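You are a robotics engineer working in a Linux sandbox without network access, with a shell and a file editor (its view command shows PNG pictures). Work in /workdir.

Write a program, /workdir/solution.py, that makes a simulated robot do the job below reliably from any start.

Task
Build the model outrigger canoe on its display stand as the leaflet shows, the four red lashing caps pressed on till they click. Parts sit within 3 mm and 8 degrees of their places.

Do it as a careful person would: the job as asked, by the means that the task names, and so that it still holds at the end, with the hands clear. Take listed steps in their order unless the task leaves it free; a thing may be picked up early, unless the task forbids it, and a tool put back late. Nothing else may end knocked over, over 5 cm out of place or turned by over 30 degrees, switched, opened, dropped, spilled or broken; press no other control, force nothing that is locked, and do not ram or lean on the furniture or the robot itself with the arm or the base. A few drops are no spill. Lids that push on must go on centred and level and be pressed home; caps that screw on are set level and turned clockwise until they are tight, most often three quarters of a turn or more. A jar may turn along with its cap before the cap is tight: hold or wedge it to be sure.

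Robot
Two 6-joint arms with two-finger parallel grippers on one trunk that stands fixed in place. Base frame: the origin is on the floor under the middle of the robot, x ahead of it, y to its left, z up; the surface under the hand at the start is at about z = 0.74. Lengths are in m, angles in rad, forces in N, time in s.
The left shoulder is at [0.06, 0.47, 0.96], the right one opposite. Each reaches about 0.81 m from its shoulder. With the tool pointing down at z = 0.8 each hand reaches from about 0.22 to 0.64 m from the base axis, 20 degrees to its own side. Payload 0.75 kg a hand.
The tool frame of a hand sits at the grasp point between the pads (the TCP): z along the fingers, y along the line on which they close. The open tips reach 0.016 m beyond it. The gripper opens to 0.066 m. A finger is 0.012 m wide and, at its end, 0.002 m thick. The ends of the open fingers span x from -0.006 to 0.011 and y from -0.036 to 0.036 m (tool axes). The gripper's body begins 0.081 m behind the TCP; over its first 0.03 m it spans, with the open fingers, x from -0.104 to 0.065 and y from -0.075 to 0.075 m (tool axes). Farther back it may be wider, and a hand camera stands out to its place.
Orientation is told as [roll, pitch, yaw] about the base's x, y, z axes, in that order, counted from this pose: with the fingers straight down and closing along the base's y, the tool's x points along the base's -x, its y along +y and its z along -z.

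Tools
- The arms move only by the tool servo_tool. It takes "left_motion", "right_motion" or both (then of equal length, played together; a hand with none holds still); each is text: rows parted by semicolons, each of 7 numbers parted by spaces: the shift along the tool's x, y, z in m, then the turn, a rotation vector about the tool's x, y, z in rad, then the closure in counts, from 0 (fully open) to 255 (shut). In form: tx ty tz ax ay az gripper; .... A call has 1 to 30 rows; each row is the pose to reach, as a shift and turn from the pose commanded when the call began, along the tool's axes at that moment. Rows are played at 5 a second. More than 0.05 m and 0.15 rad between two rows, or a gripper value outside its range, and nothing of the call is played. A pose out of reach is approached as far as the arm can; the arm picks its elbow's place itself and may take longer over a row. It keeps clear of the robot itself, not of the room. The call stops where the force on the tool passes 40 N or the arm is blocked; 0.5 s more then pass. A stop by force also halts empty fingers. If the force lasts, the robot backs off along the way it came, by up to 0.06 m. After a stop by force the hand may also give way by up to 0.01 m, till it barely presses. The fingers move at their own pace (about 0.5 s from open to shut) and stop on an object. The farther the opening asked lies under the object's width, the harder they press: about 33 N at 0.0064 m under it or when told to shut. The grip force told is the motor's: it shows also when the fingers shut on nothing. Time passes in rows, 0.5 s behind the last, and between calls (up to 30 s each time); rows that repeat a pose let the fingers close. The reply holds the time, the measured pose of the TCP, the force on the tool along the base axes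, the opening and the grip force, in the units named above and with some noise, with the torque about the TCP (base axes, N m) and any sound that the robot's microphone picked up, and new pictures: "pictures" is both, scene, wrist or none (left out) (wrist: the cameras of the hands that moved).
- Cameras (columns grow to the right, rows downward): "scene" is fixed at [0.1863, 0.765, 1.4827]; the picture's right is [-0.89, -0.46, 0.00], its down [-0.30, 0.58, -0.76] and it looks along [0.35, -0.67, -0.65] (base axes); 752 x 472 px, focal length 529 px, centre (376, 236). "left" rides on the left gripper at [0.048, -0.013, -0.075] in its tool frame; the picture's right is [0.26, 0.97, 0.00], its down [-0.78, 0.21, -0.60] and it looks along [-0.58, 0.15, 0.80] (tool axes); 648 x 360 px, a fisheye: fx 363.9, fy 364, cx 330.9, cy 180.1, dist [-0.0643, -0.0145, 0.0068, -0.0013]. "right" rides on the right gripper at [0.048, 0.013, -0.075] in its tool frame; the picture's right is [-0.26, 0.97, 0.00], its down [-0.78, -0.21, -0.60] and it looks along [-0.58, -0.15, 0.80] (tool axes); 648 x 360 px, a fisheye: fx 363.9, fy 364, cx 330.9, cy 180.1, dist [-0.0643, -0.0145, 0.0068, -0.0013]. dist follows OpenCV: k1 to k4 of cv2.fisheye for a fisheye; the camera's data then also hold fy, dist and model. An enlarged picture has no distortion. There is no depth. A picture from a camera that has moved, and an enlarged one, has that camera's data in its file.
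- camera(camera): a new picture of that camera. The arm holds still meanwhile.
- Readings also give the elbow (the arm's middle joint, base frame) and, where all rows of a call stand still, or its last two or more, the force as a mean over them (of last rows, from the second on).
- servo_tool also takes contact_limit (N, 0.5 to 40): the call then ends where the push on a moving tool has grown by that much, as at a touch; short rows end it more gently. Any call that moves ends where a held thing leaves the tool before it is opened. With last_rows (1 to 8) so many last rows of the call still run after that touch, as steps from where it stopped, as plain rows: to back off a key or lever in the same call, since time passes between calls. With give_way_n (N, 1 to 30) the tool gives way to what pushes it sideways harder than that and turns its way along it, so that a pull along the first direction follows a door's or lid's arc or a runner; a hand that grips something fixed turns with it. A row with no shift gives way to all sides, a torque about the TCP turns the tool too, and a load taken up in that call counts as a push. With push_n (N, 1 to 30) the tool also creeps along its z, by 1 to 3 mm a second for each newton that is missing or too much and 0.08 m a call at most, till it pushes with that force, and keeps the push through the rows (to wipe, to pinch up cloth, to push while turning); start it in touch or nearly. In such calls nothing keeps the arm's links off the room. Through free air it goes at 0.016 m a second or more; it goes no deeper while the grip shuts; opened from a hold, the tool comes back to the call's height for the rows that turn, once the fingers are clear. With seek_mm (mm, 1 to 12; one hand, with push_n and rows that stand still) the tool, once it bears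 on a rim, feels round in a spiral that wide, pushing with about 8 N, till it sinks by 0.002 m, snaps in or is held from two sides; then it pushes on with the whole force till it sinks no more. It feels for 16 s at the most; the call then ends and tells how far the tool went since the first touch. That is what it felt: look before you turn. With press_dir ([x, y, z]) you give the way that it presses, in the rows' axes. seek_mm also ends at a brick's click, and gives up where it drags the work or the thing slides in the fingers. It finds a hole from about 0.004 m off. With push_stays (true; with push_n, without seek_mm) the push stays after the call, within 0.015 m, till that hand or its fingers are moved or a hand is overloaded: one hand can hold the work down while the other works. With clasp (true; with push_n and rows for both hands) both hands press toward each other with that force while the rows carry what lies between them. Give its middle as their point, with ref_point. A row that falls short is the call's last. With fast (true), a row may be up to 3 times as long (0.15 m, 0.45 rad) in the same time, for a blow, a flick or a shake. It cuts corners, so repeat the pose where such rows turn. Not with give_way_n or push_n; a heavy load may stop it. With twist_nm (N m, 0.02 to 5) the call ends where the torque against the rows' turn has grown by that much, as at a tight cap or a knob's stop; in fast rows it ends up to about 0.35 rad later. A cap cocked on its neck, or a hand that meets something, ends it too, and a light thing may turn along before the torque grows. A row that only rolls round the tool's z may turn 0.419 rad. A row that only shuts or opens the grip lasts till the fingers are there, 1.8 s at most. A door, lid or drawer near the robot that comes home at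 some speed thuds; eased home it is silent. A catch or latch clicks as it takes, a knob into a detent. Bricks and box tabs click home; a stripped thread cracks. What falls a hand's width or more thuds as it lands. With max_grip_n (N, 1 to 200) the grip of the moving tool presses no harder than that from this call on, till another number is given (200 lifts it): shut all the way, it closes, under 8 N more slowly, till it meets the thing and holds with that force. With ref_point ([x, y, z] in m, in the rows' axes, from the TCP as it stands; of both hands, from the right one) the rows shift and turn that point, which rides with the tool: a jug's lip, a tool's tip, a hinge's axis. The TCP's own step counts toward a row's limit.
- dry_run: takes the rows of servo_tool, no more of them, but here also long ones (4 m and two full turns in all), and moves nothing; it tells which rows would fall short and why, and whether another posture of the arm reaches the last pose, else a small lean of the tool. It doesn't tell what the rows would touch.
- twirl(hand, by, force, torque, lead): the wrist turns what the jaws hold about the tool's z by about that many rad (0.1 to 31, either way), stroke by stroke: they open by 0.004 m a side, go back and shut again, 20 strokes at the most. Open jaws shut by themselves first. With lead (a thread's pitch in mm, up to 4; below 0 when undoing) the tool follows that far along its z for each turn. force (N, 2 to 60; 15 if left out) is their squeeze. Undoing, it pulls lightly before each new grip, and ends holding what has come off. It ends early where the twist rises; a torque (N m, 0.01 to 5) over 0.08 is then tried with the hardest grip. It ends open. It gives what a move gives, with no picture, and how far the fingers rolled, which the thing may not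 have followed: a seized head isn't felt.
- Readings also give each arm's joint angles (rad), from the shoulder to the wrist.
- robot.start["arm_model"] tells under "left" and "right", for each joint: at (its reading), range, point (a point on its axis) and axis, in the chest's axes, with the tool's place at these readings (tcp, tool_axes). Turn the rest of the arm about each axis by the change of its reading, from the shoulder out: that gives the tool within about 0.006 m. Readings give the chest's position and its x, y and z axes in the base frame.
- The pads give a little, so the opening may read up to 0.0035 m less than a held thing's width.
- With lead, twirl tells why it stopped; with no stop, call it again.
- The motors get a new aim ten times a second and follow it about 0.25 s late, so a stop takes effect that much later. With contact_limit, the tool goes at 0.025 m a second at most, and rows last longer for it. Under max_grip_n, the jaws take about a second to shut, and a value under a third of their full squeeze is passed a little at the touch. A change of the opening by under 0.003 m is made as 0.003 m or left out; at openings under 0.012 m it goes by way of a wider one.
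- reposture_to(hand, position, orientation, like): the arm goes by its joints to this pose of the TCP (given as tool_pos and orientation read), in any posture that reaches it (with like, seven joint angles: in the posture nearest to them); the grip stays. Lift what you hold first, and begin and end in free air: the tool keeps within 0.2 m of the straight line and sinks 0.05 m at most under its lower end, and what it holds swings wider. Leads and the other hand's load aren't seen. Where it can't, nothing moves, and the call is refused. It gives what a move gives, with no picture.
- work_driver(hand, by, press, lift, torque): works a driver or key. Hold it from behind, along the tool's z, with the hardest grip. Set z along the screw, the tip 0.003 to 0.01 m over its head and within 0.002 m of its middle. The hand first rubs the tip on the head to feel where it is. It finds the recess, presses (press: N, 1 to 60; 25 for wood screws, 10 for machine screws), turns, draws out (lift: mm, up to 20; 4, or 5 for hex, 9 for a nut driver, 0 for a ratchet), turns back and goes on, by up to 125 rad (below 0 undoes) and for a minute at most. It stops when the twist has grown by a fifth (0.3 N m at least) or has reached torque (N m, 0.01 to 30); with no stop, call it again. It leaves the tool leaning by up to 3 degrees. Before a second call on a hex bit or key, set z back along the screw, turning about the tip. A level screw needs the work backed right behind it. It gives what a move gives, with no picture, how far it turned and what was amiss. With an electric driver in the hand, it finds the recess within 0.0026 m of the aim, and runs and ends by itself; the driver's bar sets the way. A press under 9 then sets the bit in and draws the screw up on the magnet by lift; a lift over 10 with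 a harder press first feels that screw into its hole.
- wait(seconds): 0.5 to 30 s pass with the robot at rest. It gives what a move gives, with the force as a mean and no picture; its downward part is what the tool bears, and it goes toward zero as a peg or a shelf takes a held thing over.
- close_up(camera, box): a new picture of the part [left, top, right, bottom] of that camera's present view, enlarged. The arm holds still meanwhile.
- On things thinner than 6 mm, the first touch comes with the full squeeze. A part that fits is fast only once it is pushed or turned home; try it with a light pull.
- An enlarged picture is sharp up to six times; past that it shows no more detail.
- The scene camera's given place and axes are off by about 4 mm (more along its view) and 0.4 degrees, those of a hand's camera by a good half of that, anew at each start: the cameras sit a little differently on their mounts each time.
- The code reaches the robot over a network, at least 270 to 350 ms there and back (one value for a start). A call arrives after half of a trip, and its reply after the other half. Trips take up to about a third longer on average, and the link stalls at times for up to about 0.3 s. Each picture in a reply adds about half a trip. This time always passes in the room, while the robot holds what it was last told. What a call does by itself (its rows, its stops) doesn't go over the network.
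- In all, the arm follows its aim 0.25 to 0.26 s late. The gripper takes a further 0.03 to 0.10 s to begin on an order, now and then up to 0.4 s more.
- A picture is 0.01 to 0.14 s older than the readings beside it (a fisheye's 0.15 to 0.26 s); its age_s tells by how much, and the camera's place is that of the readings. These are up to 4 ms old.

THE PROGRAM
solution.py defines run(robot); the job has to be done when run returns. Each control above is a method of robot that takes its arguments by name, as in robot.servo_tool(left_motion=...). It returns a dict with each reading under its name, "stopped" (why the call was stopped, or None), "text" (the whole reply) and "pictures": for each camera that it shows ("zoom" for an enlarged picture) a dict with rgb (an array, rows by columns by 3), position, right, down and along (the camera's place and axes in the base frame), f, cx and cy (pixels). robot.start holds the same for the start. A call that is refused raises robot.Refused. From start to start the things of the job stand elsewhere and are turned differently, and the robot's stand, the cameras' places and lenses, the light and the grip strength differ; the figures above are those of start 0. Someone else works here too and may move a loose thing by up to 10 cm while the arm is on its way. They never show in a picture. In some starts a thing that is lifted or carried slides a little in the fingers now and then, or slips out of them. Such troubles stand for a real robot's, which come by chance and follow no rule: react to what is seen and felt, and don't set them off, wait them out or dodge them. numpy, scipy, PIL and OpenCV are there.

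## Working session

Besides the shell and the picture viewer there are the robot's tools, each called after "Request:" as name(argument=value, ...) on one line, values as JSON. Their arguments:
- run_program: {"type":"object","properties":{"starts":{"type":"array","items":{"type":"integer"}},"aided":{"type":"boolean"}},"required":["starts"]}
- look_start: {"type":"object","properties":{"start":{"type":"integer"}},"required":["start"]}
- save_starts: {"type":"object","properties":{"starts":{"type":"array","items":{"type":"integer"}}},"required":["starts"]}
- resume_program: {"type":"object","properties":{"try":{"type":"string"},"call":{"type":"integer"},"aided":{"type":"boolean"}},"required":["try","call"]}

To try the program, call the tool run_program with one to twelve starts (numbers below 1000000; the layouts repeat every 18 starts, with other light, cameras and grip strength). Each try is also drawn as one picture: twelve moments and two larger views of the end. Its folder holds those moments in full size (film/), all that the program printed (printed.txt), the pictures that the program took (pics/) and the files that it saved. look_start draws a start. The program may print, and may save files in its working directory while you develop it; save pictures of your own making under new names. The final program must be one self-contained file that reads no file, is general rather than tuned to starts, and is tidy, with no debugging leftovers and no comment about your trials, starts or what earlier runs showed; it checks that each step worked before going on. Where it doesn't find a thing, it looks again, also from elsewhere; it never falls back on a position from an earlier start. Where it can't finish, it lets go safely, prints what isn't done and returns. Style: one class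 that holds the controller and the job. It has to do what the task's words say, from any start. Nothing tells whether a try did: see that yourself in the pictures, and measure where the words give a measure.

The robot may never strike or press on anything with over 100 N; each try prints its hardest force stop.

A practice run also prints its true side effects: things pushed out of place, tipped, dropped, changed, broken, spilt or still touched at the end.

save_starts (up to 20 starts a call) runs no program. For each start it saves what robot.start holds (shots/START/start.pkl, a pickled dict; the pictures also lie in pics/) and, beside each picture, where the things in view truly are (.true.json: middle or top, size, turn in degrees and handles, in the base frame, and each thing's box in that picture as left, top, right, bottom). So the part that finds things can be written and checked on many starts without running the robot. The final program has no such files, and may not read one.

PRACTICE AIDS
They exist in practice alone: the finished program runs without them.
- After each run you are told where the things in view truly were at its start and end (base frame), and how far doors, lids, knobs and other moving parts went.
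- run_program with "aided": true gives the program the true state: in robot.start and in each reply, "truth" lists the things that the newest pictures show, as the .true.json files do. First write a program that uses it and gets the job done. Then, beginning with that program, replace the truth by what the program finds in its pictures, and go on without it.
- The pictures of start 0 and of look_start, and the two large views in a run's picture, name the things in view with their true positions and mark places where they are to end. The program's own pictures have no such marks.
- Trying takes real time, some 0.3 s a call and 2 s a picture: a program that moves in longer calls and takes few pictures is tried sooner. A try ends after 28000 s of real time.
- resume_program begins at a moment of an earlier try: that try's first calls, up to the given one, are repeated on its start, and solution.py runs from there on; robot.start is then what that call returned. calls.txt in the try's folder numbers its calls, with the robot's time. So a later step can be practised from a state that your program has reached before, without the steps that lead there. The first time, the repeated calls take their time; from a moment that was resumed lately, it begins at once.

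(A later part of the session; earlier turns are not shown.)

```bash
cd /workdir; cat src/core.py
```

```text
from kit import *

# The shares of an outline that a picture has to bear out.
POOR, FAIR, GOOD = 0.38, 0.5, 0.62
# Near its force limit the robot may drop both arms' aims between two calls.
OVERLOAD = 34
WORK_AREA = np.array([[0.21, -0.66], [0.76, 0.66]])
# The series of the tangent, which makes the fisheye's formula fit a pinhole camera.
PINHOLE = (1 / 3, 2 / 15, 17 / 315, 62 / 2835)
CELLS = np.array([(x, y, TABLE + 0.008) for x in np.arange(0.27, 0.73, 0.025) for y in np.arange(-0.575, 0.58, 0.025)])


class Setback(Exception):
    """A step did not go as planned."""


class Core:
    def __init__(self, robot):
        self.robot, self.reading = robot, robot.start
        self.covariance, self.things, self.arms, self.nodes = np.zeros((0, 0)), [], {}, []
        self.random, self.steps, self.clicks, self.drags = np.random.default_rng(0), leaflet(), 0, 0
        for hand in HANDS:
            arm = self.arms[hand] = Record(
                hand=hand, base=self.node(None, frame(p=SHOULDER[hand]), spread([5, 5, 2], 0.006)),
                offset=np.zeros(6), offset_at=self.reserve(np.diag([0.02, 0.012, 0.015, 0.05, 0.04, 0.03]) ** 2),
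                wobble=np.zeros(6), wobble_at=self.reserve(np.diag(WOBBLE) ** 2),
                aim=None, closure=0, lag=LAG.copy(), seen_from=self.joints(hand), load=None, grasp=None, held_at=0)
            mount = inverse(self.read_tool(hand)) @ camera_frame(robot.start["pictures"][hand])
            arm.camera = self.camera(hand, arm, mount, spread([1.8, 1.8, 2.8], 0.004))
        self.scene = self.camera("scene", None, camera_frame(robot.start["pictures"]["scene"]), spread([4, 4, 6], 0.007))
        for name in KIT:
            self.add(name)
        self.searched, self.area, self.leaflet = np.zeros(len(CELLS)), WORK_AREA.copy(), np.zeros((0, 3))

    def call(self, control, **arguments):
        """Works one of the robot's controls, and counts the clicks that are heard meanwhile."""
        try:
            reply = getattr(self.robot, control)(**arguments)
        except self.robot.Refused as refusal:
            raise Setback("%s was refused: %s" % (control, refusal))
        self.clicks += str(reply.get("heard")).count("snap")
        return reply

    # -------------------------------------------------------------- where things are
    # One Kalman filter holds the errors of the arms and cameras and the pose of every thing.

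    def reserve(self, covariance):
        first = len(self.covariance)
        self.covariance = np.pad(self.covariance, (0, 6))
        self.covariance[first:, first:] = covariance
        return slice(first, first + 6)

    def node(self, parent, T, covariance, **fields):
        self.nodes.append(Record(parent=parent, T=T, at=self.reserve(covariance), **fields))
        return self.nodes[-1]

    def camera(self, name, parent, T, covariance):
        picture = self.robot.start["pictures"][name]
        return self.node(parent, T, covariance, name=name, colours=[], table=None, size=np.array(np.shape(picture["rgb"])[1::-1]),
                         focal=np.array([picture["f"], picture.get("fy") or picture["f"]]), centre=np.array([picture["cx"], picture["cy"]]),
                         dist=picture["dist"] if picture.get("model") == "fisheye" else PINHOLE)

    def add(self, name):
        self.things.append(self.node(None, np.eye(4), np.zeros((6, 6)), kind=name, form=KINDS[name].form,
                                     found=False, fallen=False, propped=False, blocked=False, lingers=False, glimpse=None, seen_at=None, sought=0, step=None))
        return self.things[-1]

    def the(self, name):
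        return next(thing for thing in self.things if thing.kind == name)

    def read_tool(self, hand):
        R = Rotation.from_euler("xyz", self.reading[hand + "_orientation"]).as_matrix() @ DOWN
        return frame(R, self.reading[hand + "_tool_pos"])

    def joints(self, hand):
        return joints_for(hand, self.read_tool(hand))

    def frames(self, hand, q):
        """Where the joints and the tool truly are when the joints read q."""
        arm = self.arms[hand]
        return arm.base.T @ frame(p=-SHOULDER[hand]) @ links(hand, q + arm.offset + arm.wobble)

    def solve(self, hand, T):
        """What the joints read when the tool truly is at T."""
        arm = self.arms[hand]
        return joints_for(hand, shifted(inverse(arm.base.T) @ T, SHOULDER[hand])) - arm.offset - arm.wobble

    def tool(self, hand):
        return self.frames(hand, self.joints(hand))[-1]

    def opening(self, hand):
        return self.reading[hand + "_grip_width"]

    def pose(self, node):
        """The pose in the base frame of an arm's tool, a camera or a thing."""
        if node is None:
            return np.eye(4)
        return self.tool(node.hand) if hasattr(node, "hand") else self.pose(node.parent) @ node.T

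    def middle(self, thing):
        return apply(self.pose(thing), thing.form.centre)

    def sensitivity(self, node):
        """The node's twist, in its own frame, per change of the filter's state."""
        J = np.zeros((6, len(self.covariance)))
        if hasattr(node, "hand"):
            J[:, node.offset_at] = J[:, node.wobble_at] = jacobian(node.hand, self.joints(node.hand) + node.offset)
            J[:, node.base.at] = adjoint(inverse(self.pose(node)) @ node.base.T)
        elif node is not None:
            J = adjoint(inverse(node.T)) @ self.sensitivity(node.parent)
            if node.at:
                J[:, node.at] += np.eye(6)
        return J

    def nudge(self, change):
        for arm in self.arms.values():
            arm.offset, arm.wobble = arm.offset + change[arm.offset_at], arm.wobble + change[arm.wobble_at]
        for node in self.nodes:
            node.T = node.T @ twist(change[node.at])

    def remember(self):
        keys = "T", "parent", "found", "offset", "wobble"
        return [(node, {key: vars(node)[key] for key in keys if key in vars(node)}) for node in (*self.nodes, *self.arms.values())], self.covariance.copy()

    def restore(self, memory):
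        for node, values in memory[0]:
            vars(node).update(values)
        self.covariance = memory[1].copy()

    def loosen(self, thing, shift, turn, about=None):
        """Adds doubt about a thing's pose: in mm and rad along the base axes, or the axes of the frame about."""
        A = adjoint(inverse(self.pose(thing)) @ (frame(p=self.middle(thing)) if about is None else about))
        self.covariance[thing.at, thing.at] += A @ spread(shift, turn) @ A.T

    def put(self, thing, parent, T):
        """Sets a thing's pose on its parent, forgetting what was known of it."""
        thing.parent, thing.T, thing.found = parent, T, True
        self.covariance[thing.at] = self.covariance[:, thing.at] = 0

    def attach(self, thing, parent):
        """Lets a thing ride on another parent from now on."""
        T = inverse(self.pose(parent)) @ self.pose(thing)
        F = np.eye(len(self.covariance))
        F[thing.at] = self.sensitivity(thing) - adjoint(inverse(T)) @ self.sensitivity(parent)
        thing.parent, thing.T, self.covariance = parent, T, F @ self.covariance @ F.T

    def assume(self, thing, W, shift, turn, host=None, about=None):
        """Takes it that a thing is at W, within these mm and rad along the base axes, or the axes of the frame about."""
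        T, about = self.pose(thing), frame(p=self.middle(thing)) if about is None else about
        back = inverse(about)
        J = adjoint(back @ T) @ self.sensitivity(thing) - adjoint(back @ self.pose(host)) @ self.sensitivity(host)
        miss, K = untwist(back @ W @ inverse(T) @ about), self.covariance @ J.T
        weights = np.linalg.inv(J @ K + spread(shift, turn))
        self.nudge(K @ weights @ miss)
        self.covariance = self.covariance - K @ weights @ K.T

    def age(self, arm):
        """The part of the joints' errors that depends on the posture changes as the arm moves."""
        q = self.joints(arm.hand)
        keep, arm.seen_from = math.exp(-0.01 - norm(q - arm.seen_from) / 1.5), q
        arm.wobble = arm.wobble * keep
        self.covariance[arm.wobble_at] *= keep
        self.covariance[:, arm.wobble_at] *= keep
        self.covariance[arm.wobble_at, arm.wobble_at] += np.diag(WOBBLE) ** 2 * (1 - keep**2)

    # -------------------------------------------------------------- seeing

    @staticmethod
    def pixels(camera, points):
        """Where a camera's plain picture shows these points of its own frame."""
        off = np.minimum(np.arccos(unit(points)[:, 2]), 1.1)
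        return unit(points[:, :2]) * (off * np.polyval([*camera.dist[::-1], 1], off**2))[:, None] * camera.focal + camera.centre

    def photograph(self, camera, points, margin=0.008):
        """An enlarged picture around these points."""
        for arm in self.arms.values():
            self.age(arm)
        local = apply(inverse(self.pose(camera)), np.atleast_2d(points))
        pixels = self.pixels(camera, local)
        middle = np.clip((pixels.min(0) + pixels.max(0)) / 2, 12, camera.size - 12)
        half = np.clip(np.abs(pixels - middle).max() + margin * camera.focal.max() / norm(local, axis=1).min(), 36, 250)
        middle[0] = np.clip(middle[0], half, camera.size[0] - half)
        halves = np.minimum(half, np.minimum(middle, camera.size - middle))
        reply = self.call("close_up", camera=camera.name, box=[int(round(x)) for x in (*(middle - halves), *(middle + halves))])
        view = make_view(reply["pictures"]["zoom"])
        view.camera, view.table = camera, camera.table
        return view

    def fingers(self, arm):
        """The two fingers, as things that ride on the arm."""
        return [Record(kind=None, form=form, parent=arm, T=frame(p=Y * side * self.opening(arm.hand) / 2), at=None) for side, form in FINGERS.items()]

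    def bodies(self, eye):
        """All that can stand in the way of a camera: the thing, its shape, its pose and a margin."""
        found = [(thing, thing.form, self.pose(thing), 0.0) for thing in self.things if thing.found and getattr(thing.parent, "found", True)]
        for hand, arm in self.arms.items():
            frames = self.frames(hand, self.joints(hand))
            found += [("finger", finger.form, frames[-1] @ finger.T, 0.8 * MM) for finger in self.fingers(arm)]
            if eye is not arm.camera:
                found += [("arm", BODY[hand], frames[-1], 0.0), *[("arm", form, frames[i], 0.0) for i, form in LIMBS.items()]]
        return found

    def covers(self, view):
        """The bodies in the view, with their poses in the camera's frame."""
        back = inverse(self.pose(view.camera))
        corner = math.atan(norm(np.maximum(np.abs(view.centre), np.abs(view.size - view.centre))) / view.f)
        found = [(thing, form, back @ T, grow) for thing, form, T, grow in self.bodies(view.camera)]
        return [item for item, p in zip(found, [apply(T, form.centre) for _, form, T, _ in found])
                if norm(p) < item[1].radius or math.acos(p[2] / norm(p)) < corner + math.asin(item[1].radius / norm(p))]

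    def expose(self, view, ignored=()):
        """Readies a view for a search: its free pixels are those that no known body but the ignored ones fills."""
        view.back = inverse(self.pose(view.camera))
        view.free = open_pixels(view, [(form, T, grow) for thing, form, T, grow in self.covers(view) if not any(thing is t for t in ignored)])
        return view

    def outlines(self, view, things, count=300):
        back, covers = inverse(self.pose(view.camera)), self.covers(view)
        lines = []
        for thing in things:
            T = back @ self.pose(thing)
            way = unit(apply(T, thing.form.centre))
            near = [(form, W, grow) for _, form, W, grow in covers if not (form is thing.form and np.allclose(W, T))
                    and norm(np.cross(apply(W, form.centre), way)) < form.radius + 1.5 * thing.form.radius]
            lines.append(outline(view, thing.form, T, near, count))
            lines[-1].T = T
        return lines

    def seen_sensitivity(self, view, things, lines):
        camera = self.sensitivity(view.camera)
        return np.vstack([adjoint(line.T) @ self.sensitivity(thing) - camera for thing, line in zip(things, lines)])

    def align(self, view, things):
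        """Lays the things' outlines on the view's edges and updates the filter.

        Gives the share of each thing's outline that is matched, or NaN for one that is out of sight.
        """
        total, size = np.zeros(len(self.covariance)), 6 * len(things)
        blocks = [slice(i, i + 6) for i in range(0, size, 6)]
        for share in (1, 0.08):
            lines = self.outlines(view, things, 150)
            if sum(len(line.points) for line in lines) < 15:
                return np.full(len(things), np.nan)
            J = self.seen_sensitivity(view, things, lines)
            S = J @ self.covariance @ J.T
            motion = np.concatenate([pixel_motion(view, line.points) @ np.eye(size)[block] for line, block in zip(lines, blocks)])
            change = hunt(view, *[np.concatenate([vars(line)[key] for line in lines]) for key in ("pixels", "normals")], motion, S * share)
            if not change.any():
                break
            step = self.covariance @ J.T @ np.linalg.solve(S + 1e-12 * np.eye(size), change)
            self.nudge(step)
            total += step
        for reach, width in ((9, 4), (5, 2.2), (4, 1.4)):
            lines = self.outlines(view, things)
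            J = self.seen_sensitivity(view, things, lines)
            S, change, found = J @ self.covariance @ J.T, np.zeros(size), []
            for thing, line, block in zip(things, lines, blocks):
                A = adjoint(line.T @ frame(p=thing.form.centre))
                doubt = 0.12 if thing.kind else 0.3
                depth = np.r_[apply(line.T, thing.form.centre), 0, 0, 0] * doubt * MM / thing.form.radius
                S[block, block] += A @ spread(doubt, doubt * MM / thing.form.levers) @ A.T + np.outer(depth, depth)
                if len(line.points) > 9:
                    rows = np.einsum("ni,nij->nj", line.normals, pixel_motion(view, line.points))
                    found.append((block, rows, emphasis(line.normals), crossings(view, line.pixels, line.normals, reach), 0.25 * MM * view.f / line.points[:, 2]))
            for _ in range(3):
                information, pull, scores = np.zeros((size, size)), np.zeros(size), np.full(len(things), np.nan)
                for block, rows, shares, (offsets, strengths), blur in found:
                    offset, trust = nearest_crossing(offsets, strengths, rows @ change[block], np.hypot(width, 0.7 * blur)[:, None])
                    weighted = rows.T * trust / (4 + 4 * blur**2)
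                    information[block, block], pull[block] = weighted @ rows, weighted @ offset
                    scores[block.start // 6] = trust @ shares
                gain = np.linalg.inv(np.eye(size) + information @ S)
                weights = gain @ (pull + information @ J @ total)
                change = S @ weights - J @ total
            step = self.covariance @ J.T @ weights - total
            self.nudge(step)
            total += step
        K = self.covariance @ J.T
        self.covariance = self.covariance - K @ gain @ information @ K.T
        self.covariance = (self.covariance + self.covariance.T) / 2
        return scores

    def match(self, view, things):
        """Aligns the things, leaving out those that the view does not bear out; if that is all, the arm may be farther off than thought."""
        memory, scores, kept, arm = self.remember(), np.full(len(things), np.nan), np.arange(len(things)), view.camera.parent
        while len(kept):
            scores[kept] = self.align(view, [things[i] for i in kept])
            if not (scores[kept] < POOR).any():
                break
            self.restore(memory)
            kept = kept[scores[kept] >= POOR]
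        if arm and (scores < FAIR).any() and not (scores > FAIR).any():
            first = self.remember()
            self.restore(memory)
            self.covariance[arm.wobble_at, arm.wobble_at] += np.diag(3 * WOBBLE) ** 2
            again = self.align(view, things)
            if (again > GOOD).any() and not (again < POOR).any():
                return again
            self.restore(first)
        return scores

    # -------------------------------------------------------------- keeping clear

    def rides_on(self, thing, carrier):
        return thing is carrier or getattr(thing, "parent", None) is not None and self.rides_on(thing.parent, carrier)

    def cloud(self, without=()):
        """Points on the leaflet and on all the things that are neither held nor among or upon those in without."""
        return np.concatenate([self.leaflet] + [
            apply(self.pose(thing), thing.form.skin) for thing in self.things
            if thing.found and not any(self.rides_on(thing, carrier) for carrier in (*without, *self.arms.values()))])

    def arm_cloud(self, hand, q, opening, load=None):
        """Points on an arm and on its load (a shape and its pose in the hand)."""
        frames = self.frames(hand, q)
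        return np.concatenate([apply(frames[-1], gripper_points(hand, opening)), apply(frames[2], LIMBS[2].skin[::12]),
                               *([apply(frames[-1] @ load[1], load[0].skin)] if load else [])])

    def load(self, hand):
        held = self.arms[hand].load
        return held and (held.form, held.T)

    def slots(self, name):
        """The poses that a part may have in its rack."""
        rack, apart, height, lean = SLOTS[name]
        return [self.pose(self.the(rack)) @ placed(x, 0, height) @ turn @ frame(rotation(Y * lean))
                for x in (-apart, apart) for turn in KINDS[rack].turns[:2 // len(KINDS[name].turns)] if self.the(rack).found]

    def unknown(self):
        """Where missing things may stand: where they last were, in their racks, or anywhere as long as the rack is missing too."""
        clouds = []
        for thing in self.things:
            if not thing.found and thing.lingers:
                clouds.append(apply(self.pose(thing), thing.form.skin))
            if not thing.found and not thing.fallen and not thing.step and thing.kind in SLOTS:
                clouds += [apply(W, thing.form.skin) for W in self.slots(thing.kind)] or [CELLS + Z * thing.form.corners[:, 2].max()] * (not self.steps[0].done)
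        return clouds

    def obstacles(self, hand):
        other = OTHER[hand]
        return np.concatenate([self.cloud(), *self.unknown(), self.arm_cloud(other, self.joints(other), self.opening(other), self.load(other))])

    def clearance(self, hand, q, points, opening, load=None, furniture=True):
        """The gap between the arm with its load and the points or the furniture."""
        frames = self.frames(hand, q)
        tool = frames[-1]
        local = (points - tool[:3, 3]) @ tool[:3, :3]
        gap = gripper_gap(hand, local, opening)
        if furniture:
            gap = min(gap, tip_height(tool, opening) + 6 * MM - TABLE, headroom(tool, BODY[hand].corners) - 4 * MM)
        elbow, way = frames[2][:3, 3], frames[2][:3, 2]
        high = points[points[:, 2] > min(frames[4][2, 3], elbow[2]) - 0.08] - elbow
        if len(high):
            gap = min(gap, norm(high - np.clip(high @ way, 0, FOREARM)[:, None] * way, axis=1).min() - 0.038)
        if load:
            form, T = load
            local = apply(inverse(T), local)
            local = local[((local > form.corners.min(0) - 0.03) & (local < form.corners.max(0) + 0.03)).all(1)]
            if len(local):
                gap = min(gap, (form.hull[:, :3] @ local.T + form.hull[:, 3:]).max(0).min())
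            if furniture:
                gap = min(gap, headroom(tool @ T, form.corners))
        return gap

    def route(self, hand, goal, opening, brushing):
        """Joint waypoints from where the arm is to the goal, clear of everything or at worst brushing past."""
        start, points, load = self.joints(hand), self.obstacles(hand), self.load(hand)
        ends = [(q, self.clearance(hand, q, points, opening, load)) for q in (start, goal)]
        sweep, known = load[0].radius if load else 0, {}

        def length(a, b):
            return norm((a - b) * [0.6, 0.6, 0.45, 0.25 + sweep, 0.25 + sweep, 0.12 + sweep])

        def free(a, b, margin):
            key = a.tobytes(), b.tobytes(), margin
            if key not in known:
                path = [a, *legs(a, b)]
                samples = np.concatenate([np.linspace(p, q, int(length(p, q) / 0.015) + 2) for p, q in zip(path, path[1:])])
                known[key] = all(
                    self.clearance(hand, q, points, opening, load) > min(margin, *[gap - 1.5 * MM + 0.1 * length(q, end) for end, gap in ends])
                    for q in self.random.permutation(samples))
            return known[key]

        def exits(q):
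            T = self.frames(hand, q)[-1]
            inward = unit((SHOULDER[hand] - T[:3, 3]) * [1, 1, 0])
            ways = [Z * 0.04, -T[:3, 2] * 0.06, Z * 0.1, -T[:3, 2] * 0.13, Z * 0.1 + inward * 0.04, Z * 0.2 + inward * 0.1]
            return [q] + [p for p in (self.solve(hand, shifted(T, way)) for way in ways) if leeway(p) > min(0, leeway(q)) - 0.03]

        scatter = self.random.normal(size=(40, 6)) * [0.3, 0.35, 0.3, 0.2, 0.3, 0.3] * np.linspace(0.4, 1.4, 40)[:, None]
        middles = [[]] + [[q] for q in (start + goal) / 2 + scatter - [0, 0.3, 0, 0, 0, 0] if leeway(q) > 0]
        paths = [[start, a, *middle, b, goal] for a, b, middle in itertools.product(exits(start), exits(goal), middles)]
        paths.sort(key=lambda path: sum(map(length, path, path[1:])) + 0.1 * len(path))
        for margin in (20 * MM, 8 * MM, 3 * MM, -2 * MM)[:3 + brushing]:
            for path in paths:
                if all(free(a, b, margin) for a, b in zip([path[0], path[-2], *path[1:-2]], [path[1], path[-1], *path[2:-1]])):
                    return [b for a, b in zip(path, path[1:]) if b is not a]
        self.note("ROUTE", start, goal, [gap for _, gap in ends], len(exits(start)), len(exits(goal)))
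        raise Setback("no free way for the %s hand" % hand)

    # -------------------------------------------------------------- moving

    def lag(self, arm, q, way):
        """How far the joints stay off their aims after turning this way; a joint that is to rest gets the middle."""
        lag = arm.lag * self.lag_scale(q)
        return lag.mean(0) + (lag[1] - lag[0]) / 2 * np.clip(way / 1.2e-3, -1, 1)

    @staticmethod
    def lag_scale(q):
        scale = np.ones((2, 6))
        scale[0, 1] = max(0.3, (UPPER_ARM[0] * math.cos(q[1]) + UPPER_ARM[2] * math.sin(q[1]) + FOREARM * math.sin(q[1] + q[2])) / 0.5)
        return scale

    def aim(self, hand):
        """The pose that the arm has last been told; at the start and after a stop it is told anew to stay where it is."""
        arm, q = self.arms[hand], self.joints(hand)
        if arm.aim is None:
            arm.aim, aim = self.read_tool(hand), tool_at(hand, q - self.lag(arm, q, 0 * q))
            with contextlib.suppress(Setback):
                self.reading = self.call("reposture_to", hand=hand, position=aim[:3, 3].tolist(), like=self.reading[hand + "_joint angles"],
                                         orientation=Rotation.from_matrix(aim[:3, :3] @ DOWN).as_euler("xyz").tolist())
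                arm.aim = self.read_tool(hand) if self.reading["stopped"] else aim
        return arm.aim

    def send(self, hand, aims, **options):
        """Plays these aims for the tool, one a row; a stop is a setback."""
        arm, rows = self.arms[hand], []
        for aim in aims:
            last = rows[-1] if rows else self.aim(hand)
            count = int(max(norm(aim[:3, 3] - last[:3, 3]) / 0.048, angle(aim, last) / 0.145)) + 1
            rows += [between(last, aim, i / count) for i in range(1, count + 1)]
        for first in range(0, len(rows), 30):
            back, part = inverse(arm.aim), rows[first:first + 30]
            text = "; ".join(" ".join("%.6f" % x for x in untwist(back @ row)) + " %d" % arm.closure for row in part)
            self.reading = self.call("servo_tool", **{hand + "_motion": text}, **options)
            arm.aim = part[-1]
            if self.reading["stopped"] or any("out of reach" in key for key in self.reading):
                arm.aim = self.arms[OTHER[hand]].aim = None
                raise Setback("the %s hand was stopped: %s" % (hand, self.reading["stopped"] or "out of reach"))
        if norm(self.reading[hand + "_contact_force"]) > OVERLOAD:
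            arm.aim = self.arms[OTHER[hand]].aim = None

    def play(self, hand, path, speed=0.2, learn=True, **options):
        """Runs the arm through joint waypoints, aiming ahead of each joint by its lag."""
        arm, start, aims = self.arms[hand], self.joints(hand), []
        path = [q for a, b in zip([start, *path], path) for q in legs(a, b)]
        for a, b in zip([start, *path], path):
            way, stretched = b - a, min(a[2], b[2]) < STRETCHED
            count = int(norm(way * [0.6, 0.5, 0.4, 0.2, 0.2, 0.2]) / (0.2 * speed)) + 1
            way[1:3] += stretched * 0.9e-3 * np.sign(way[1] + way[2])
            aims += [q - self.lag(arm, q, way) for q in np.linspace(a, b, count + 1)[0 if stretched or count > 1 and not aims else 1:]]
        aims = np.clip(aims, JOINT_RANGE[0] - 0.06, JOINT_RANGE[1] + 0.025)
        self.send(hand, [tool_at(hand, q) for q in aims], **options)
        if learn and norm((self.tool(hand) - self.frames(hand, path[-1])[-1])[:3, 3]) > 0.014:
            self.note("ASTRAY", hand, (self.tool(hand) - self.frames(hand, path[-1])[-1])[:3, 3])
            arm.aim = None
        elif learn and len(path) == 1:
            way = path[-1] - start
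            self.learn(arm, aims[-1], way * ((np.abs(way) > 5e-3) & (np.abs(way) < 0.15)), 0.15)

    def learn(self, arm, aim, way, gain):
        """Updates the lag of the joints that have just turned toward their aims."""
        q = self.joints(arm.hand)
        behind = (q - aim) / self.lag_scale(q)
        for joint in np.nonzero(way)[0]:
            at = int(way[joint] > 0), joint
            arm.lag[at] += gain * np.clip(behind[at] - arm.lag[at], -0.009, 0.009)
        arm.lag = np.clip(arm.lag, LAG - np.ptp(LAG, axis=0) / 2 - 0.004, LAG + np.ptp(LAG, axis=0) / 2 + 0.004)

    def inch(self, hand, way, gain=0.3):
        """Turns some joints a little, and leaves all aims where friction holds the joints best."""
        arm, q = self.arms[hand], self.joints(hand)
        aim = q + way - self.lag(arm, q, np.sign(way))
        self.send(hand, [tool_at(hand, p) for p in (aim, aim, q + way - self.lag(arm, q, 0 * way))])
        self.learn(arm, aim, way, gain)

    def slide(self, hand, T, speed=0.06, **options):
        """Moves the tool to T on a straight line."""
        start = self.tool(hand)
        count = int(max(norm(T[:3, 3] - start[:3, 3]) / 0.035, angle(T, start) / 0.2)) + 1
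        self.play(hand, [self.solve(hand, between(start, T, i / count)) for i in range(1, count + 1)], speed, **options)

    def grip(self, hand, opening, **options):
        arm = self.arms[hand]
        arm.closure = int(np.interp(opening, *CLOSURES))
        self.send(hand, [self.aim(hand)] * 2, **options)
```

```bash
cd /workdir; sed -n 230,362p src/hands.py
```

```text
                    width = spec.grasps[i].width
                    cost = costs[i, j] + self.tightness(hand, raised(stops.spots[spot] @ spec.tools[i, j], width), width, points[::2])
                    if np.isfinite(cost):
                        return cost, j
            return np.inf, 0

        onward = stops.spot_costs + [min(checked(other, stops.table[other][spot] + values[other][:, None], spot)[0] for other in HANDS)
                                     for spot in range(len(stops.spots))]
        totals = stops.table[hand] + onward[:, None, None] + 2
        for i in range(len(spec.grasps)):
            for spot in np.argsort(totals[:, i].min(1))[:4]:
                cost, j = checked(hand, np.where(np.arange(len(spec.grasps))[:, None] == i, totals[spot], np.inf), spot)
                if np.isfinite(cost):
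                    yield i, cost, Record(T=stops.spots[spot] @ spec.turns[j], taker=None)
                    break

    def handover(self, spec, hand, stops, values, points):
        """For each of the hand's grasps, the best pose and grasp in which the other hand takes the part over."""
        other, turns = OTHER[hand], len(spec.turns)
        if not len(stops.air):
            return
        takes = (stops.aloft[other] + values[other][:, None]).reshape(len(stops.air), -1)
        takers = [j for j in np.argsort(takes.min(0))[:70] if np.isfinite(takes[:, j].min())]
        for i in range(len(spec.grasps) if takers else 0):
            totals, best = stops.aloft[hand][:, i, :1] + takes[:, takers] + 2, (np.inf, None)
            for k in np.argsort(totals.min(0)):
                stop = totals[:, k].argmin()
                if totals[stop, k] >= best[0]:
                    break
                gap = self.pair_gap(spec, hand, i * turns, takers[k])
                cost = totals[stop, k] + 2 * max(0, 1 - gap / (16 * MM))
                if gap > 7 * MM and cost < best[0]:
                    best = cost, Record(T=stops.air[stop], taker=spec.grasps[takers[k] // turns], turn=spec.turns[takers[k] % turns])
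            yield i, *best

    def nearest_grasp(self, thing):
        """The indices of the grasp and turn that come closest to how a part is held."""
        spec = KINDS[thing.kind]
        off = thing.T @ spec.tools
        misses = norm(off[..., :3, :3] @ PAD + off[..., :3, 3] - PAD, axis=-1) / 0.02 + norm(off[..., :3, :3] - np.eye(3), axis=(-2, -1))
        return np.unravel_index(misses.argmin(), misses.shape)

    # -------------------------------------------------------------- taking and letting go

    def rename(self, thing, turn):
        """Gives a symmetric part the frame that is turned by turn."""
        A = adjoint(inverse(turn))
        thing.T = thing.T @ turn
        self.covariance[thing.at] = A @ self.covariance[thing.at]
        self.covariance[:, thing.at] = self.covariance[:, thing.at] @ A.T

    def settle(self, hand, T, point, within, tries=4, speed=0.05):
        """Goes to T and corrects till the point (in the tool's frame) is within these mm along the base axes."""
        for _ in range(tries):
            miss = apply(self.tool(hand), point) - apply(T, point)
            if norm(miss / (np.array(within) * MM)) < 1 and angle(self.tool(hand), T) < 0.012:
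                return
            self.slide(hand, T, speed)

    def make_room(self, hand, poses, load=None):
        """Sends the other hand to its rest if it is in the way of these poses."""
        other = OTHER[hand]
        points = self.arm_cloud(other, self.joints(other), self.opening(other), self.load(other))
        if any(self.clearance(hand, self.solve(hand, T), points, WIDEST, load, furniture=False) < 0.028 for T in poses):
            self.retire(other)

    def pick(self, thing, hand, grasp, askew=0):
        arm, opening = self.arms[hand], spread_for(skewed(grasp.T, grasp.width, askew)[1])

        def stance(back):
            return raised(*skewed(self.pose(thing) @ grasp.T, grasp.width, askew)) @ frame(p=-Z * back)

        giver = getattr(thing.parent, "hand", None)
        if not giver:
            self.make_room(hand, [stance(0), stance(0.045), shifted(stance(0), Z * 0.05)], (thing.form, inverse(grasp.T)))
        wide = self.clearance(hand, self.solve(hand, stance(0.045)), self.obstacles(hand), WIDEST) > 8 * MM
        self.travel(hand, stance(0.045), WIDEST if wide else opening)
        self.loosen(thing, [1.5, 1.5, 0.2], [0.003, 0.003, 0.02])
        if not giver:
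            self.sighted(arm.camera, thing)
        elif not self.regain(thing, [arm.camera, self.arms[giver].camera]).any():
            raise Setback("the %s can't be made out in the hand" % thing.kind)
        arm.closure, arm.grasp = int(np.interp(opening, *CLOSURES)), grasp
        self.slide(hand, stance(0.02))
        self.sighted(arm.camera, thing, apply(self.pose(thing), grasp.point))
        self.slide(hand, stance(0))
        self.settle(hand, stance(0), PAD, [1.6, 1.6, 1.6], 3)
        self.grip(hand, 0)
        self.note("grip", thing.kind, hand, round(self.opening(hand) / MM, 1), round(grasp.width / MM, 1))
        if not -5 * MM < self.opening(hand) - grasp.width < 2.5 * MM or self.opening(hand) < 0.8 * MM:
            self.open_and_leave(hand)
            self.lose(thing, "the fingers did not close on the %s" % thing.kind)
        self.attach(thing, arm)
        arm.load, arm.held_at, thing.propped = thing, self.opening(hand), False
        if giver:
            self.open_and_leave(giver)
        point, closing, axis = apply(thing.T, grasp.point), thing.T[:3, :3] @ grasp.T[:3, 1], thing.T[:3, 2]
        R = swing(unit(Y - axis * axis[1]) if grasp.spins else closing, Y)
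        thing.T = frame(R, point * [1, 0, 1] - R @ point) @ thing.T
        self.loosen(thing, np.add([0.7, 0.7, 0.5], 4 * abs(askew)), [0.015, 0.025, 0.015 + 0.04 * grasp.spins], self.pads(hand))

    def pads(self, hand):
        """The frame between the pads: they close along its y, and its z is the held part's as nearly as can be."""
        x, _, z = self.arms[hand].load.T[:3, 2]
        return self.tool(hand) @ frame(rotation(Y * math.atan2(x, z)), PAD)

    def forget(self, thing, fallen=False):
        thing.lingers = not hasattr(thing.parent, "hand")
        self.attach(thing, None)
        thing.found, thing.fallen, thing.seen_at = False, thing.fallen or fallen, self.middle(thing)

    def lose(self, thing, why, fallen=False):
        """Gives up a thing's pose, unless it is in a hand, and with it the step."""
        if not hasattr(thing.parent, "hand"):
            self.forget(thing, fallen)
        raise Setback(why)

    def sighted(self, camera, thing, point=None):
        """Makes sure of a thing's pose, or of its part around a point between the fingers."""
        things = [thing, *(self.fingers(camera.parent) if point is not None else [])]
        points = None if point is None else [point, *[apply(self.pose(finger), PAD) for finger in things[1:]]]
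        scores = self.look(camera, things, points, 0.02 if point is None else min(0.045, 0.012 + thing.form.radius))
        self.note("  sighted", thing.kind, scores)
        if scores[0] < (FAIR if point is None else POOR) and not self.regain(thing, [camera]).any():
            self.lose(thing, "the %s is not where it was" % thing.kind)

    def slack(self, thing):
        """How a thing may have shifted, in the fingers, in its joints or where it stands: a frame, and mm and rad along its axes."""
        if hasattr(thing.parent, "hand"):
            spins = thing.parent.grasp.spins
            return self.pads(thing.parent.hand), np.array([6 - 4 * spins, 0.5, 6]), np.array([0.02, 0.4 - 0.2 * spins, 0.02 + 0.2 * spins])
        if thing.parent:
            return self.pose(thing), np.array([2, 2, 4]), np.array([0.05, 0.05, 0.1])
```

```bash
cd /workdir; cat src/kit.py src/body.py; cat dev/devkit.py dev/exp6.py
```

```text
from body import *

# ------------------------------------------------------------------ the kit


def site(point, closing, up, width, most=120, turns=1, spins=False):
    """The grasps at a point of a part: the pads close along closing, and the tool leans from -up about that line.

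    A part that is held by a round shaft spins easily in the fingers.
    """
    grasps = []
    for lean, flip, turn in itertools.product(np.radians(np.arange(-most, most + 1, 12)), (1, -1), range(turns)):
        spin = rotation(up * np.pi * turn / turns)
        y, z = spin @ unit(np.array(closing)) * flip, spin @ rotation(unit(np.array(closing)) * lean) @ -up
        R = np.c_[np.cross(y, z), y, z]
        grasps.append(Record(T=frame(R, np.array(point) * MM - R @ PAD), point=np.array(point) * MM, width=width * MM, spins=spins))
    return grasps


def edgewise(point, closing, width):
    """The grasps on the edges of a flat part, which are the only ones while it lies on a face."""
    return [grasp for side in (-1, 1) for grasp in site(point, closing, side * Y, width, 60)]


def rest(form, weight_at, down):
    """The pose on a table, with its weight over the origin, of a shape that lies on the face its weight bears on along down."""
    faces = ConvexHull(form.corners).equations
    heights = -faces[:, :3] @ weight_at - faces[:, 3]
    face = np.argmax(faces[:, :3] @ down / heights)
    R = swing(faces[face, :3], -Z)
    return frame(R, Z * heights[face] - R @ weight_at)


def kind(form, turns, weight_at, downs, *sites):
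    """A kind of part: its shape, the turns about z that leave it alike, its centre of mass, how it can lie and its grasps."""
    grasps = [grasp for grasps in sites for grasp in grasps
              if min(gripper_gap(hand, apply(inverse(grasp.T), form.skin), grasp.width + 6 * MM) for hand in HANDS) > 0]
    turns, weight_at = np.array([placed(yaw=2 * np.pi * i / turns) for i in range(turns)]), np.array(weight_at) * MM
    return Record(form=form, turns=turns, weight_at=weight_at, grasps=grasps, rests=[rest(form, weight_at, down) for down in downs],
                  gaps={}, tools=np.array([turns @ grasp.T for grasp in grasps]), widths=np.array([[grasp.width] for grasp in grasps]))


def sail_sites(top, heights):
    widths = np.interp([*heights, 37], [15, top], [10.8, 5.6])
    return [site((0, 0, z), Y, Z, width, turns=4 if z == 37 else 1, spins=True) for z, width in zip([*heights, 37], widths)]


KINDS = {
    "stand": kind(stand_shape(), 1, (0, 0, 7), [-Z], *[site((s * x, y, 24), Y, Z, width, 48) for s in (-1, 1) for x, y, width in ((50, -61, 37), (60, 55, 56.4))]),
    "float": kind(float_shape(), 2, (0, 0, 11), [-Z, Y], *[site((x, 0, 9), Y, Z, 20.6, 72) for x in (0, 24)]),
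    "hull": kind(hull_shape(), 2, (0, 0, 20), [-Z, Y], *[site((x, 0, 25), Y, Z, 45.5, 60) for x in (0, 23)]),
    "seat": kind(seat_shape(), 2, (0, 0, 12), [-Z, X, Z], *[site((0, y, 14), X, Z, 14, 180) for y in (0, 20.5)], site((0, 0, 16.5), Y, Z, 51.8, 180)),
    "boom": kind(boom_shape(), 2, (0, 0, 4.5), [-Z, X, unit(Z + X * 0.9)], *[site((0, y, 6), X, Z, 14.2, 180) for y in (0, 28, 52)]),
    "cap": kind(cap_shape(), 24, (0, 0, 7.3), [-Z, Z, X], site((0, 0, 9.5), Y, Z, 15.6, 180)),
    "platform": kind(platform_shape(), 2, (0, 0, 4), [-Z, unit(Z + Y * 0.4)], *[site((x, 0, 6), Y, Z, 46, 72) for x in (0, 20, 60)]),
    "tiki": kind(tiki_shape(), 1, (0, 0, 24), [-Z, X, Y, -X, -Y], site((0, 0, 35), Y, Z, 21.6, 96, 8), site((0, 0, 9), Y, Z, 20.2, 120, 2)),
    "drum": kind(drum_shape(), 24, (0, 0, 16), [-Z, Z, X], site((0, 0, 19), Y, Z, 24.4, 180)),
    "prow": kind(prow_shape(), 1, (-20, 0, 9), [Y, -Y, -Z], *[site((x, 0, z), Y, Z, 11.6) for x, z in ((-6, 8), (-28, 12), (-52, 22))],
                 edgewise((-24, 0, 10.5), (0.27, 0, 0.96), 13.5), edgewise((-42, 0, 16), (0.45, 0, 0.89), 11.5)),
    "stern": kind(stern_shape(), 1, (15, 0, 26), [Y, -Y], *[site((x, 0, z), Y, Z, 11.6) for x, z in ((8, 14), (20, 36), (26, 62))],
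                  edgewise((21, 0, 38), (0.96, 0, -0.27), 17)),
    "paddle": kind(paddle_shape(), 2, (0, 0, 70), [Y], site((0, 0, 88), Y, Z, 4.2), site((0, 0, 50), Y, Z, 6.4, turns=4, spins=True)),
    "large_sail": kind(large_sail_shape(), 1, (25, 0, 125), [Y, -Y], *sail_sites(230, (75, 125, 195))),
    "small_sail": kind(small_sail_shape(), 1, (17, 0, 100), [Y, -Y], *sail_sites(170, (72, 102, 137))),
    "paddle_rack": kind(paddle_rack_shape(), 2, (0, 0, 2), [-Z]),
    "post_rack": kind(post_rack_shape(), 2, (0, 0, 2), [-Z]),
    "sail_rack": kind(sail_rack_shape(), 2, (0, 0, 2), [-Z]),
    "rail": kind(rail_shape(), 2, (0, 0, 2), [-Z]),
}


# The flat tops that a part may lie on: half their length, half their width and their height.
TOPS = {"stand": np.array([150, 87.5, 12]) * MM, "rail": np.array([4.7, 61.2, 4.4]) * MM,
        **{name: KINDS[name].form.corners.max(0) for name in KINDS if name.endswith("rack")}}
# The parts that come in racks: the rack, how far from its middle the slots are, how high the part's origin is and how it leans.
SLOTS = {"large_sail": ("sail_rack", 66, 4, 0.05), "small_sail": ("sail_rack", 66, 4, 0.05), "paddle": ("paddle_rack", 40.3, 4, 0),
         "stern": ("post_rack", 75, 19.3, 0.035), "prow": ("post_rack", 75, 19.3, -0.06)}
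# The order in which things are looked for: large ones first, so that they can't be taken for small ones.
KIT = ("stand", "hull", "float", "post_rack", "sail_rack", "paddle_rack", "large_sail", "small_sail", "stern", "paddle", "paddle", "platform",
       "boom", "boom", "rail", "prow", "drum", "tiki", "seat", "seat", "seat", "cap", "cap", "cap", "cap")
LARGE = KIT.index("stern")


def leaflet():
    """The steps in the leaflet's order.

    Each has a part's place on the stand (mm), how deep the part goes in, and its joints: the step that holds it there
    and the point of the part that first engages.
    """
    steps = []

    def step(name, place, depth, *joints):
        steps.append(Record(kind=name, T=placed(*place), depth=depth * MM, thing=None, done=False, clicked=False, attempts=0, failures=[],
                            hosts=[host for host, _ in joints], points=np.array([point for _, point in joints]) * MM))
        return steps[-1]

    keel, foot, hull_y, float_y = 21.3, (0, 0, 0), 54.75, -61.25
    deck, middle = keel + 39.6, (hull_y + float_y) / 2
    stand = step("stand", (0, 0, 0), 0)
    outrigger = step("float", (0, float_y, keel), 12, (stand, (-50, 0, 0)), (stand, (50, 0, 0)))
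    hull = step("hull", (0, hull_y, keel), 12, (stand, (-60, 0, 0)), (stand, (60, 0, 0)))
    for x in (46, 0, -46):
        step("seat", (x, hull_y, deck - 13.2), 13.2, (hull, foot))
    booms = [step("boom", (x, middle, deck), 19.4, (hull, (0, 58, 0)), (outrigger, (0, -58, 0))) for x in (85, -85)]
    for host, x in itertools.product((hull, outrigger), (85, -85)):
        step("cap", (x, host.T[1, 3] / MM, deck + 10.7), 8.7, (host, foot))
    platform = step("platform", (0, middle, deck + 9.8), 9.2, (booms[0], (85, 0, 0)), (booms[1], (-85, 0, 0)))
    step("tiki", (-36, middle, deck + 18.8), 10, (platform, foot))
    step("drum", (36, middle, deck + 18.8), 10, (platform, foot))
    step("prow", (-178, hull_y, deck), 15.2, (hull, (0, 0, -15.2)))
    step("stern", (178, hull_y, deck), 15.2, (hull, (0, 0, -15.2)))
    for x in (128.3, -128.3):
        step("paddle", (x, -5.3, 14), 16.3, (stand, foot))
    step("large_sail", (-128, hull_y, deck - 14), 14, (hull, foot))
    step("small_sail", (128, hull_y, deck - 14), 14, (hull, foot))
    return steps
from sight import *

# ------------------------------------------------------------------ the gripper

FINGERS = {side: finger_shape(side) for side in (-1, 1)}
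PAD = np.array([3.5, 0, 11]) * MM
TIP = PAD + Z * 0.005
WIDEST = 0.066
CLOSURES = ([0, 0.0099, 0.019, 0.035, 0.05, WIDEST], [255, 220, 180, 120, 60, 0])
STIFFNESS = np.array([43, 265, 227, 10.4, 37, 10.4])
WOBBLE = np.array([1.5, 2, 2, 3, 3, 3]) * 1e-3
# Friction leaves each joint this far from its aim (rad), after turning backward and forward.
LAG = np.array([[3.8, 52, 11.5, 2.6, 4.7, 4.5], [-3.1, 2.5, -1, -3.6, -5.2, -3.2]]) * 1e-3
# A joint that moves at all ends up about this far from where it should.
JITTER = np.array([1.3, 2.5, 2.5, 2.2, 2.8, 2.5]) * 1e-3


def gripper_body(hand):
    """The rail, wrist, motor and camera."""
    y = -13 * SIDE[hand]
    return [box(-23, 23, -79, 79, -109, -74), box(-37, 32, -34, 34, -225, -100), box(-110, -37, -26, 26, -149, -97), box(23, 69, y - 15, y + 15, -99, -72)]


JAWS = [*[loft([oblong(-2, 9, 0, s * 2, 16), oblong(-32, 32, s * 5, s * 28, -62)]) for s in (-1, 1)],
        *[box(-32, 32, s * 5, s * 28, -80, -62) for s in (-1, 1)]]
BODY = {hand: shape(*gripper_body(hand)) for hand in HANDS}
GRIPPER = {hand: shape(*JAWS, *gripper_body(hand)) for hand in HANDS}
GRIPPER_SIDES = np.array([-1, 1, -1, 1, 0, 0, 0, 0])
GRIPPER_SLACK = np.array([0, 0, 2, 2, 4, 4, 4, 3]) * MM
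LIMBS = {1: shape(box(-30, 85, -55, 55, -30, 325)), 2: shape(box(-28, 28, -42, 42, -25, 300))}


def gripper_gap(hand, points, opening):
    """The least gap between the gripper and points in the tool's frame."""
    near = points[(np.abs(points - [-0.02, 0, -0.1]) < [0.125, 0.115, 0.155]).all(1)]
    if not len(near):
        return 0.03
    planes = GRIPPER[hand].planes[:, :6]
    reach = planes[..., 3] - planes[..., 1] * GRIPPER_SIDES[:, None] * opening / 2 - GRIPPER_SLACK[:, None]
    return (planes[..., :3].reshape(-1, 3) @ near.T + reach.reshape(-1, 1)).reshape(-1, 6, len(near)).max(1).min()


def gripper_points(hand, opening, step=1):
    """Points on the gripper's surface, in the tool's frame."""
    return np.concatenate([BODY[hand].skin[::6 * step**2], *[form.skin[::step] + Y * side * opening / 2 for side, form in FINGERS.items()]])


def tip_height(T, opening):
    """How high the lowest corner of the fingertips is."""
    x, y, z, height = np.moveaxis(T[..., 2, :], -1, 0)
    return height + z * 0.016 + np.minimum(x * -0.002, x * 0.009) - np.abs(y) * (opening / 2 + 0.002)


def headroom(T, corners):
    """How far points that ride on T (one pose or many) are from the table, and from the bench and the feet of the arms."""
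    x, z = (T[..., i, :3] @ corners.T + T[..., i, 3:] for i in (0, 2))
    return np.minimum(z - TABLE, np.minimum(np.maximum(x - 0.18, z - 0.835), np.maximum(x - 0.13, z - 1.02))).min(-1)


def spread_for(width):
    """The opening with which the fingers go around something of this width."""
    return np.minimum(WIDEST, width + 13 * MM)


def raised(T, width):
    """A grasp's pose, moved up a little where the fingertips would touch the table."""
    return shifted(T, np.clip(TABLE + 1.5 * MM - tip_height(T, spread_for(width)), 0, 5 * MM)[..., None] * Z)


def skewed(T, width, askew):
    """A grasp's pose turned about the vertical, and the width it has to span: the fingers turn the part as they close."""
    R, pad = rotation(Z * askew), T[..., :3, :3] @ PAD + T[..., :3, 3]
    return shifted(frame(R) @ T, pad - pad @ R.T), width / math.cos(askew) + 0.022 * abs(math.tan(askew))
"""development wrappers: logging, overlays, snapshots"""
from draw import *
import os,copy
class Dev:
    tag=''; keep=False
    def begin(s): s.views=[]; s.t0=time.time(); os.makedirs('o',exist_ok=True)
    def say(s,*a): print('[%d %.0fs]'%(s.robot.n,s.reading['t']),*a,file=open('log.txt','a'))
    def align(s,view,things,*a,**k):
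        sc=super().align(view,things,*a,**k); n=s.robot.n
        im=draw(bright(view.rgb),s.outlines(view,things,700)); cv2.putText(im,'%d %s %s'%(n,view.camera.name,' '.join('%s%.2f'%((t.kind or 'f')[:3],x) for t,x in zip(things,sc))),(5,im.shape[0]-8),0,0.7,(255,255,0),2)
        cv2.imwrite('o/%04d.jpg'%n,im[...,::-1],[1,88])
        if s.keep:
            arm=view.camera.parent
            pickle.dump(dict(pic=s.robot.last['pictures']['zoom'],Tc=s.pose(view.camera),cam=view.camera.name,mount=view.camera.T,w={h:s.opening(h) for h in HANDS},tools={h:s.tool(h) for h in HANDS},q={h:s.joints(h) for h in HANDS},
                things=[(t.kind,s.pose(t),getattr(t.parent,'hand',None)) for t in s.things if t.found],tag=s.tag),open('o/%04d.pkl'%n,'wb'))
        return sc
    def send(s,hand,aims,**k):
        q0=s.joints(hand); a0=joints_for(hand,s.aim(hand))
        try: super().send(hand,aims,**k)
        finally: pickle.dump(dict(n=s.robot.n,hand=hand,q0=q0,a0=a0,aims=[joints_for(hand,a) for a in aims[-3:]],count=len(aims),q=s.joints(hand),F=s.reading[hand+'_contact_force'],T=s.reading[hand+'_ft_torque']),open('moves.pkl','ab'))
    def snap(s,name):
        d={k:v for k,v in vars(s).items() if k not in('robot','views')}; d['reading']={k:v for k,v in s.reading.items() if k!='pictures'}
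        forms={id(v.form):k for k,v in KINDS.items()}
        class P(pickle.Pickler):
            def persistent_id(p,o): return forms.get(id(o))
        P(open('snap_%s_%d.pkl'%(name,s.robot.n),'wb')).dump(d)
    def unsnap(s,path):
        class U(pickle.Unpickler):
            def persistent_load(p,k): return KINDS[k].form
        vars(s).update(U(open(path,'rb')).load()); s.robot.n=int(path.split('_')[-1][:-4]); s.begin()
        if not hasattr(s,'leaflet'):
            f=pickle.load(open('/workdir/dev/feet.pkl','rb'))[int(path.split('_start')[1].split('/')[0])%18]; s.leaflet=f[f[:,1]<0.2]
        vars(s).setdefault('drags',0)
        for t in s.things: vars(t).setdefault('propped',False); vars(t).setdefault('sought',0)
        for t in s.steps: vars(t).setdefault('attempts',0); vars(t).setdefault('failures',[])
def sheet(run,ids,cols=4,size=480,out='/workdir/v/a.png'):
    import glob
    d=glob.glob('/workdir/runs/%s*'%run)[0]; fs=sorted(glob.glob(d+'/o/*.jpg'))
    fs=[f for f in fs if (ids[0]<=int(f[-8:-4])<=ids[1] if isinstance(ids,tuple) else int(f[-8:-4]) in ids)]
    tile([cv2.imread(f)[...,::-1] for f in fs],cols,size,out,['']*len(fs))
def resume(cls,robot,run,name):
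    import glob
    b=cls.__new__(cls); b.robot=Tap(robot); b.unsnap(glob.glob('/workdir/runs/%s*/snap_%s_*.pkl'%(run,name))[-1]); return b
if __name__=='__main__': sheet(sys.argv[1],eval(sys.argv[2]),*map(int,sys.argv[3:]))
from devkit import *
from job import *
import traceback
class Exp(Dev,Job):
    def note(b,*a): b.say(*a)
    def overview(b,*a):
        v=super().overview(*a); cv2.imwrite('o/w%04d.jpg'%b.robot.n,bright(v.rgb)[...,::-1],[1,88]); return v
    def survey(b):
        super().survey(); pickle.dump([(t.kind,b.pose(t),t.found) for t in b.things],open('layout.pkl','wb')); b.say('MISSING',[t.kind for t in b.things if not t.found])
def run(robot):
    if robot.start['t']<1: b=Exp(Tap(robot)); b.begin(); go=b.build
    else: b=resume(Exp,robot,*open('/workdir/dev/resume.txt').read().split()); go=b.carry_on
    try: go()
    except Exception as e: b.say(traceback.format_exc()); print('FAILED',repr(e))
    try: b.finish()
    except Exception as e: b.say(traceback.format_exc())
```

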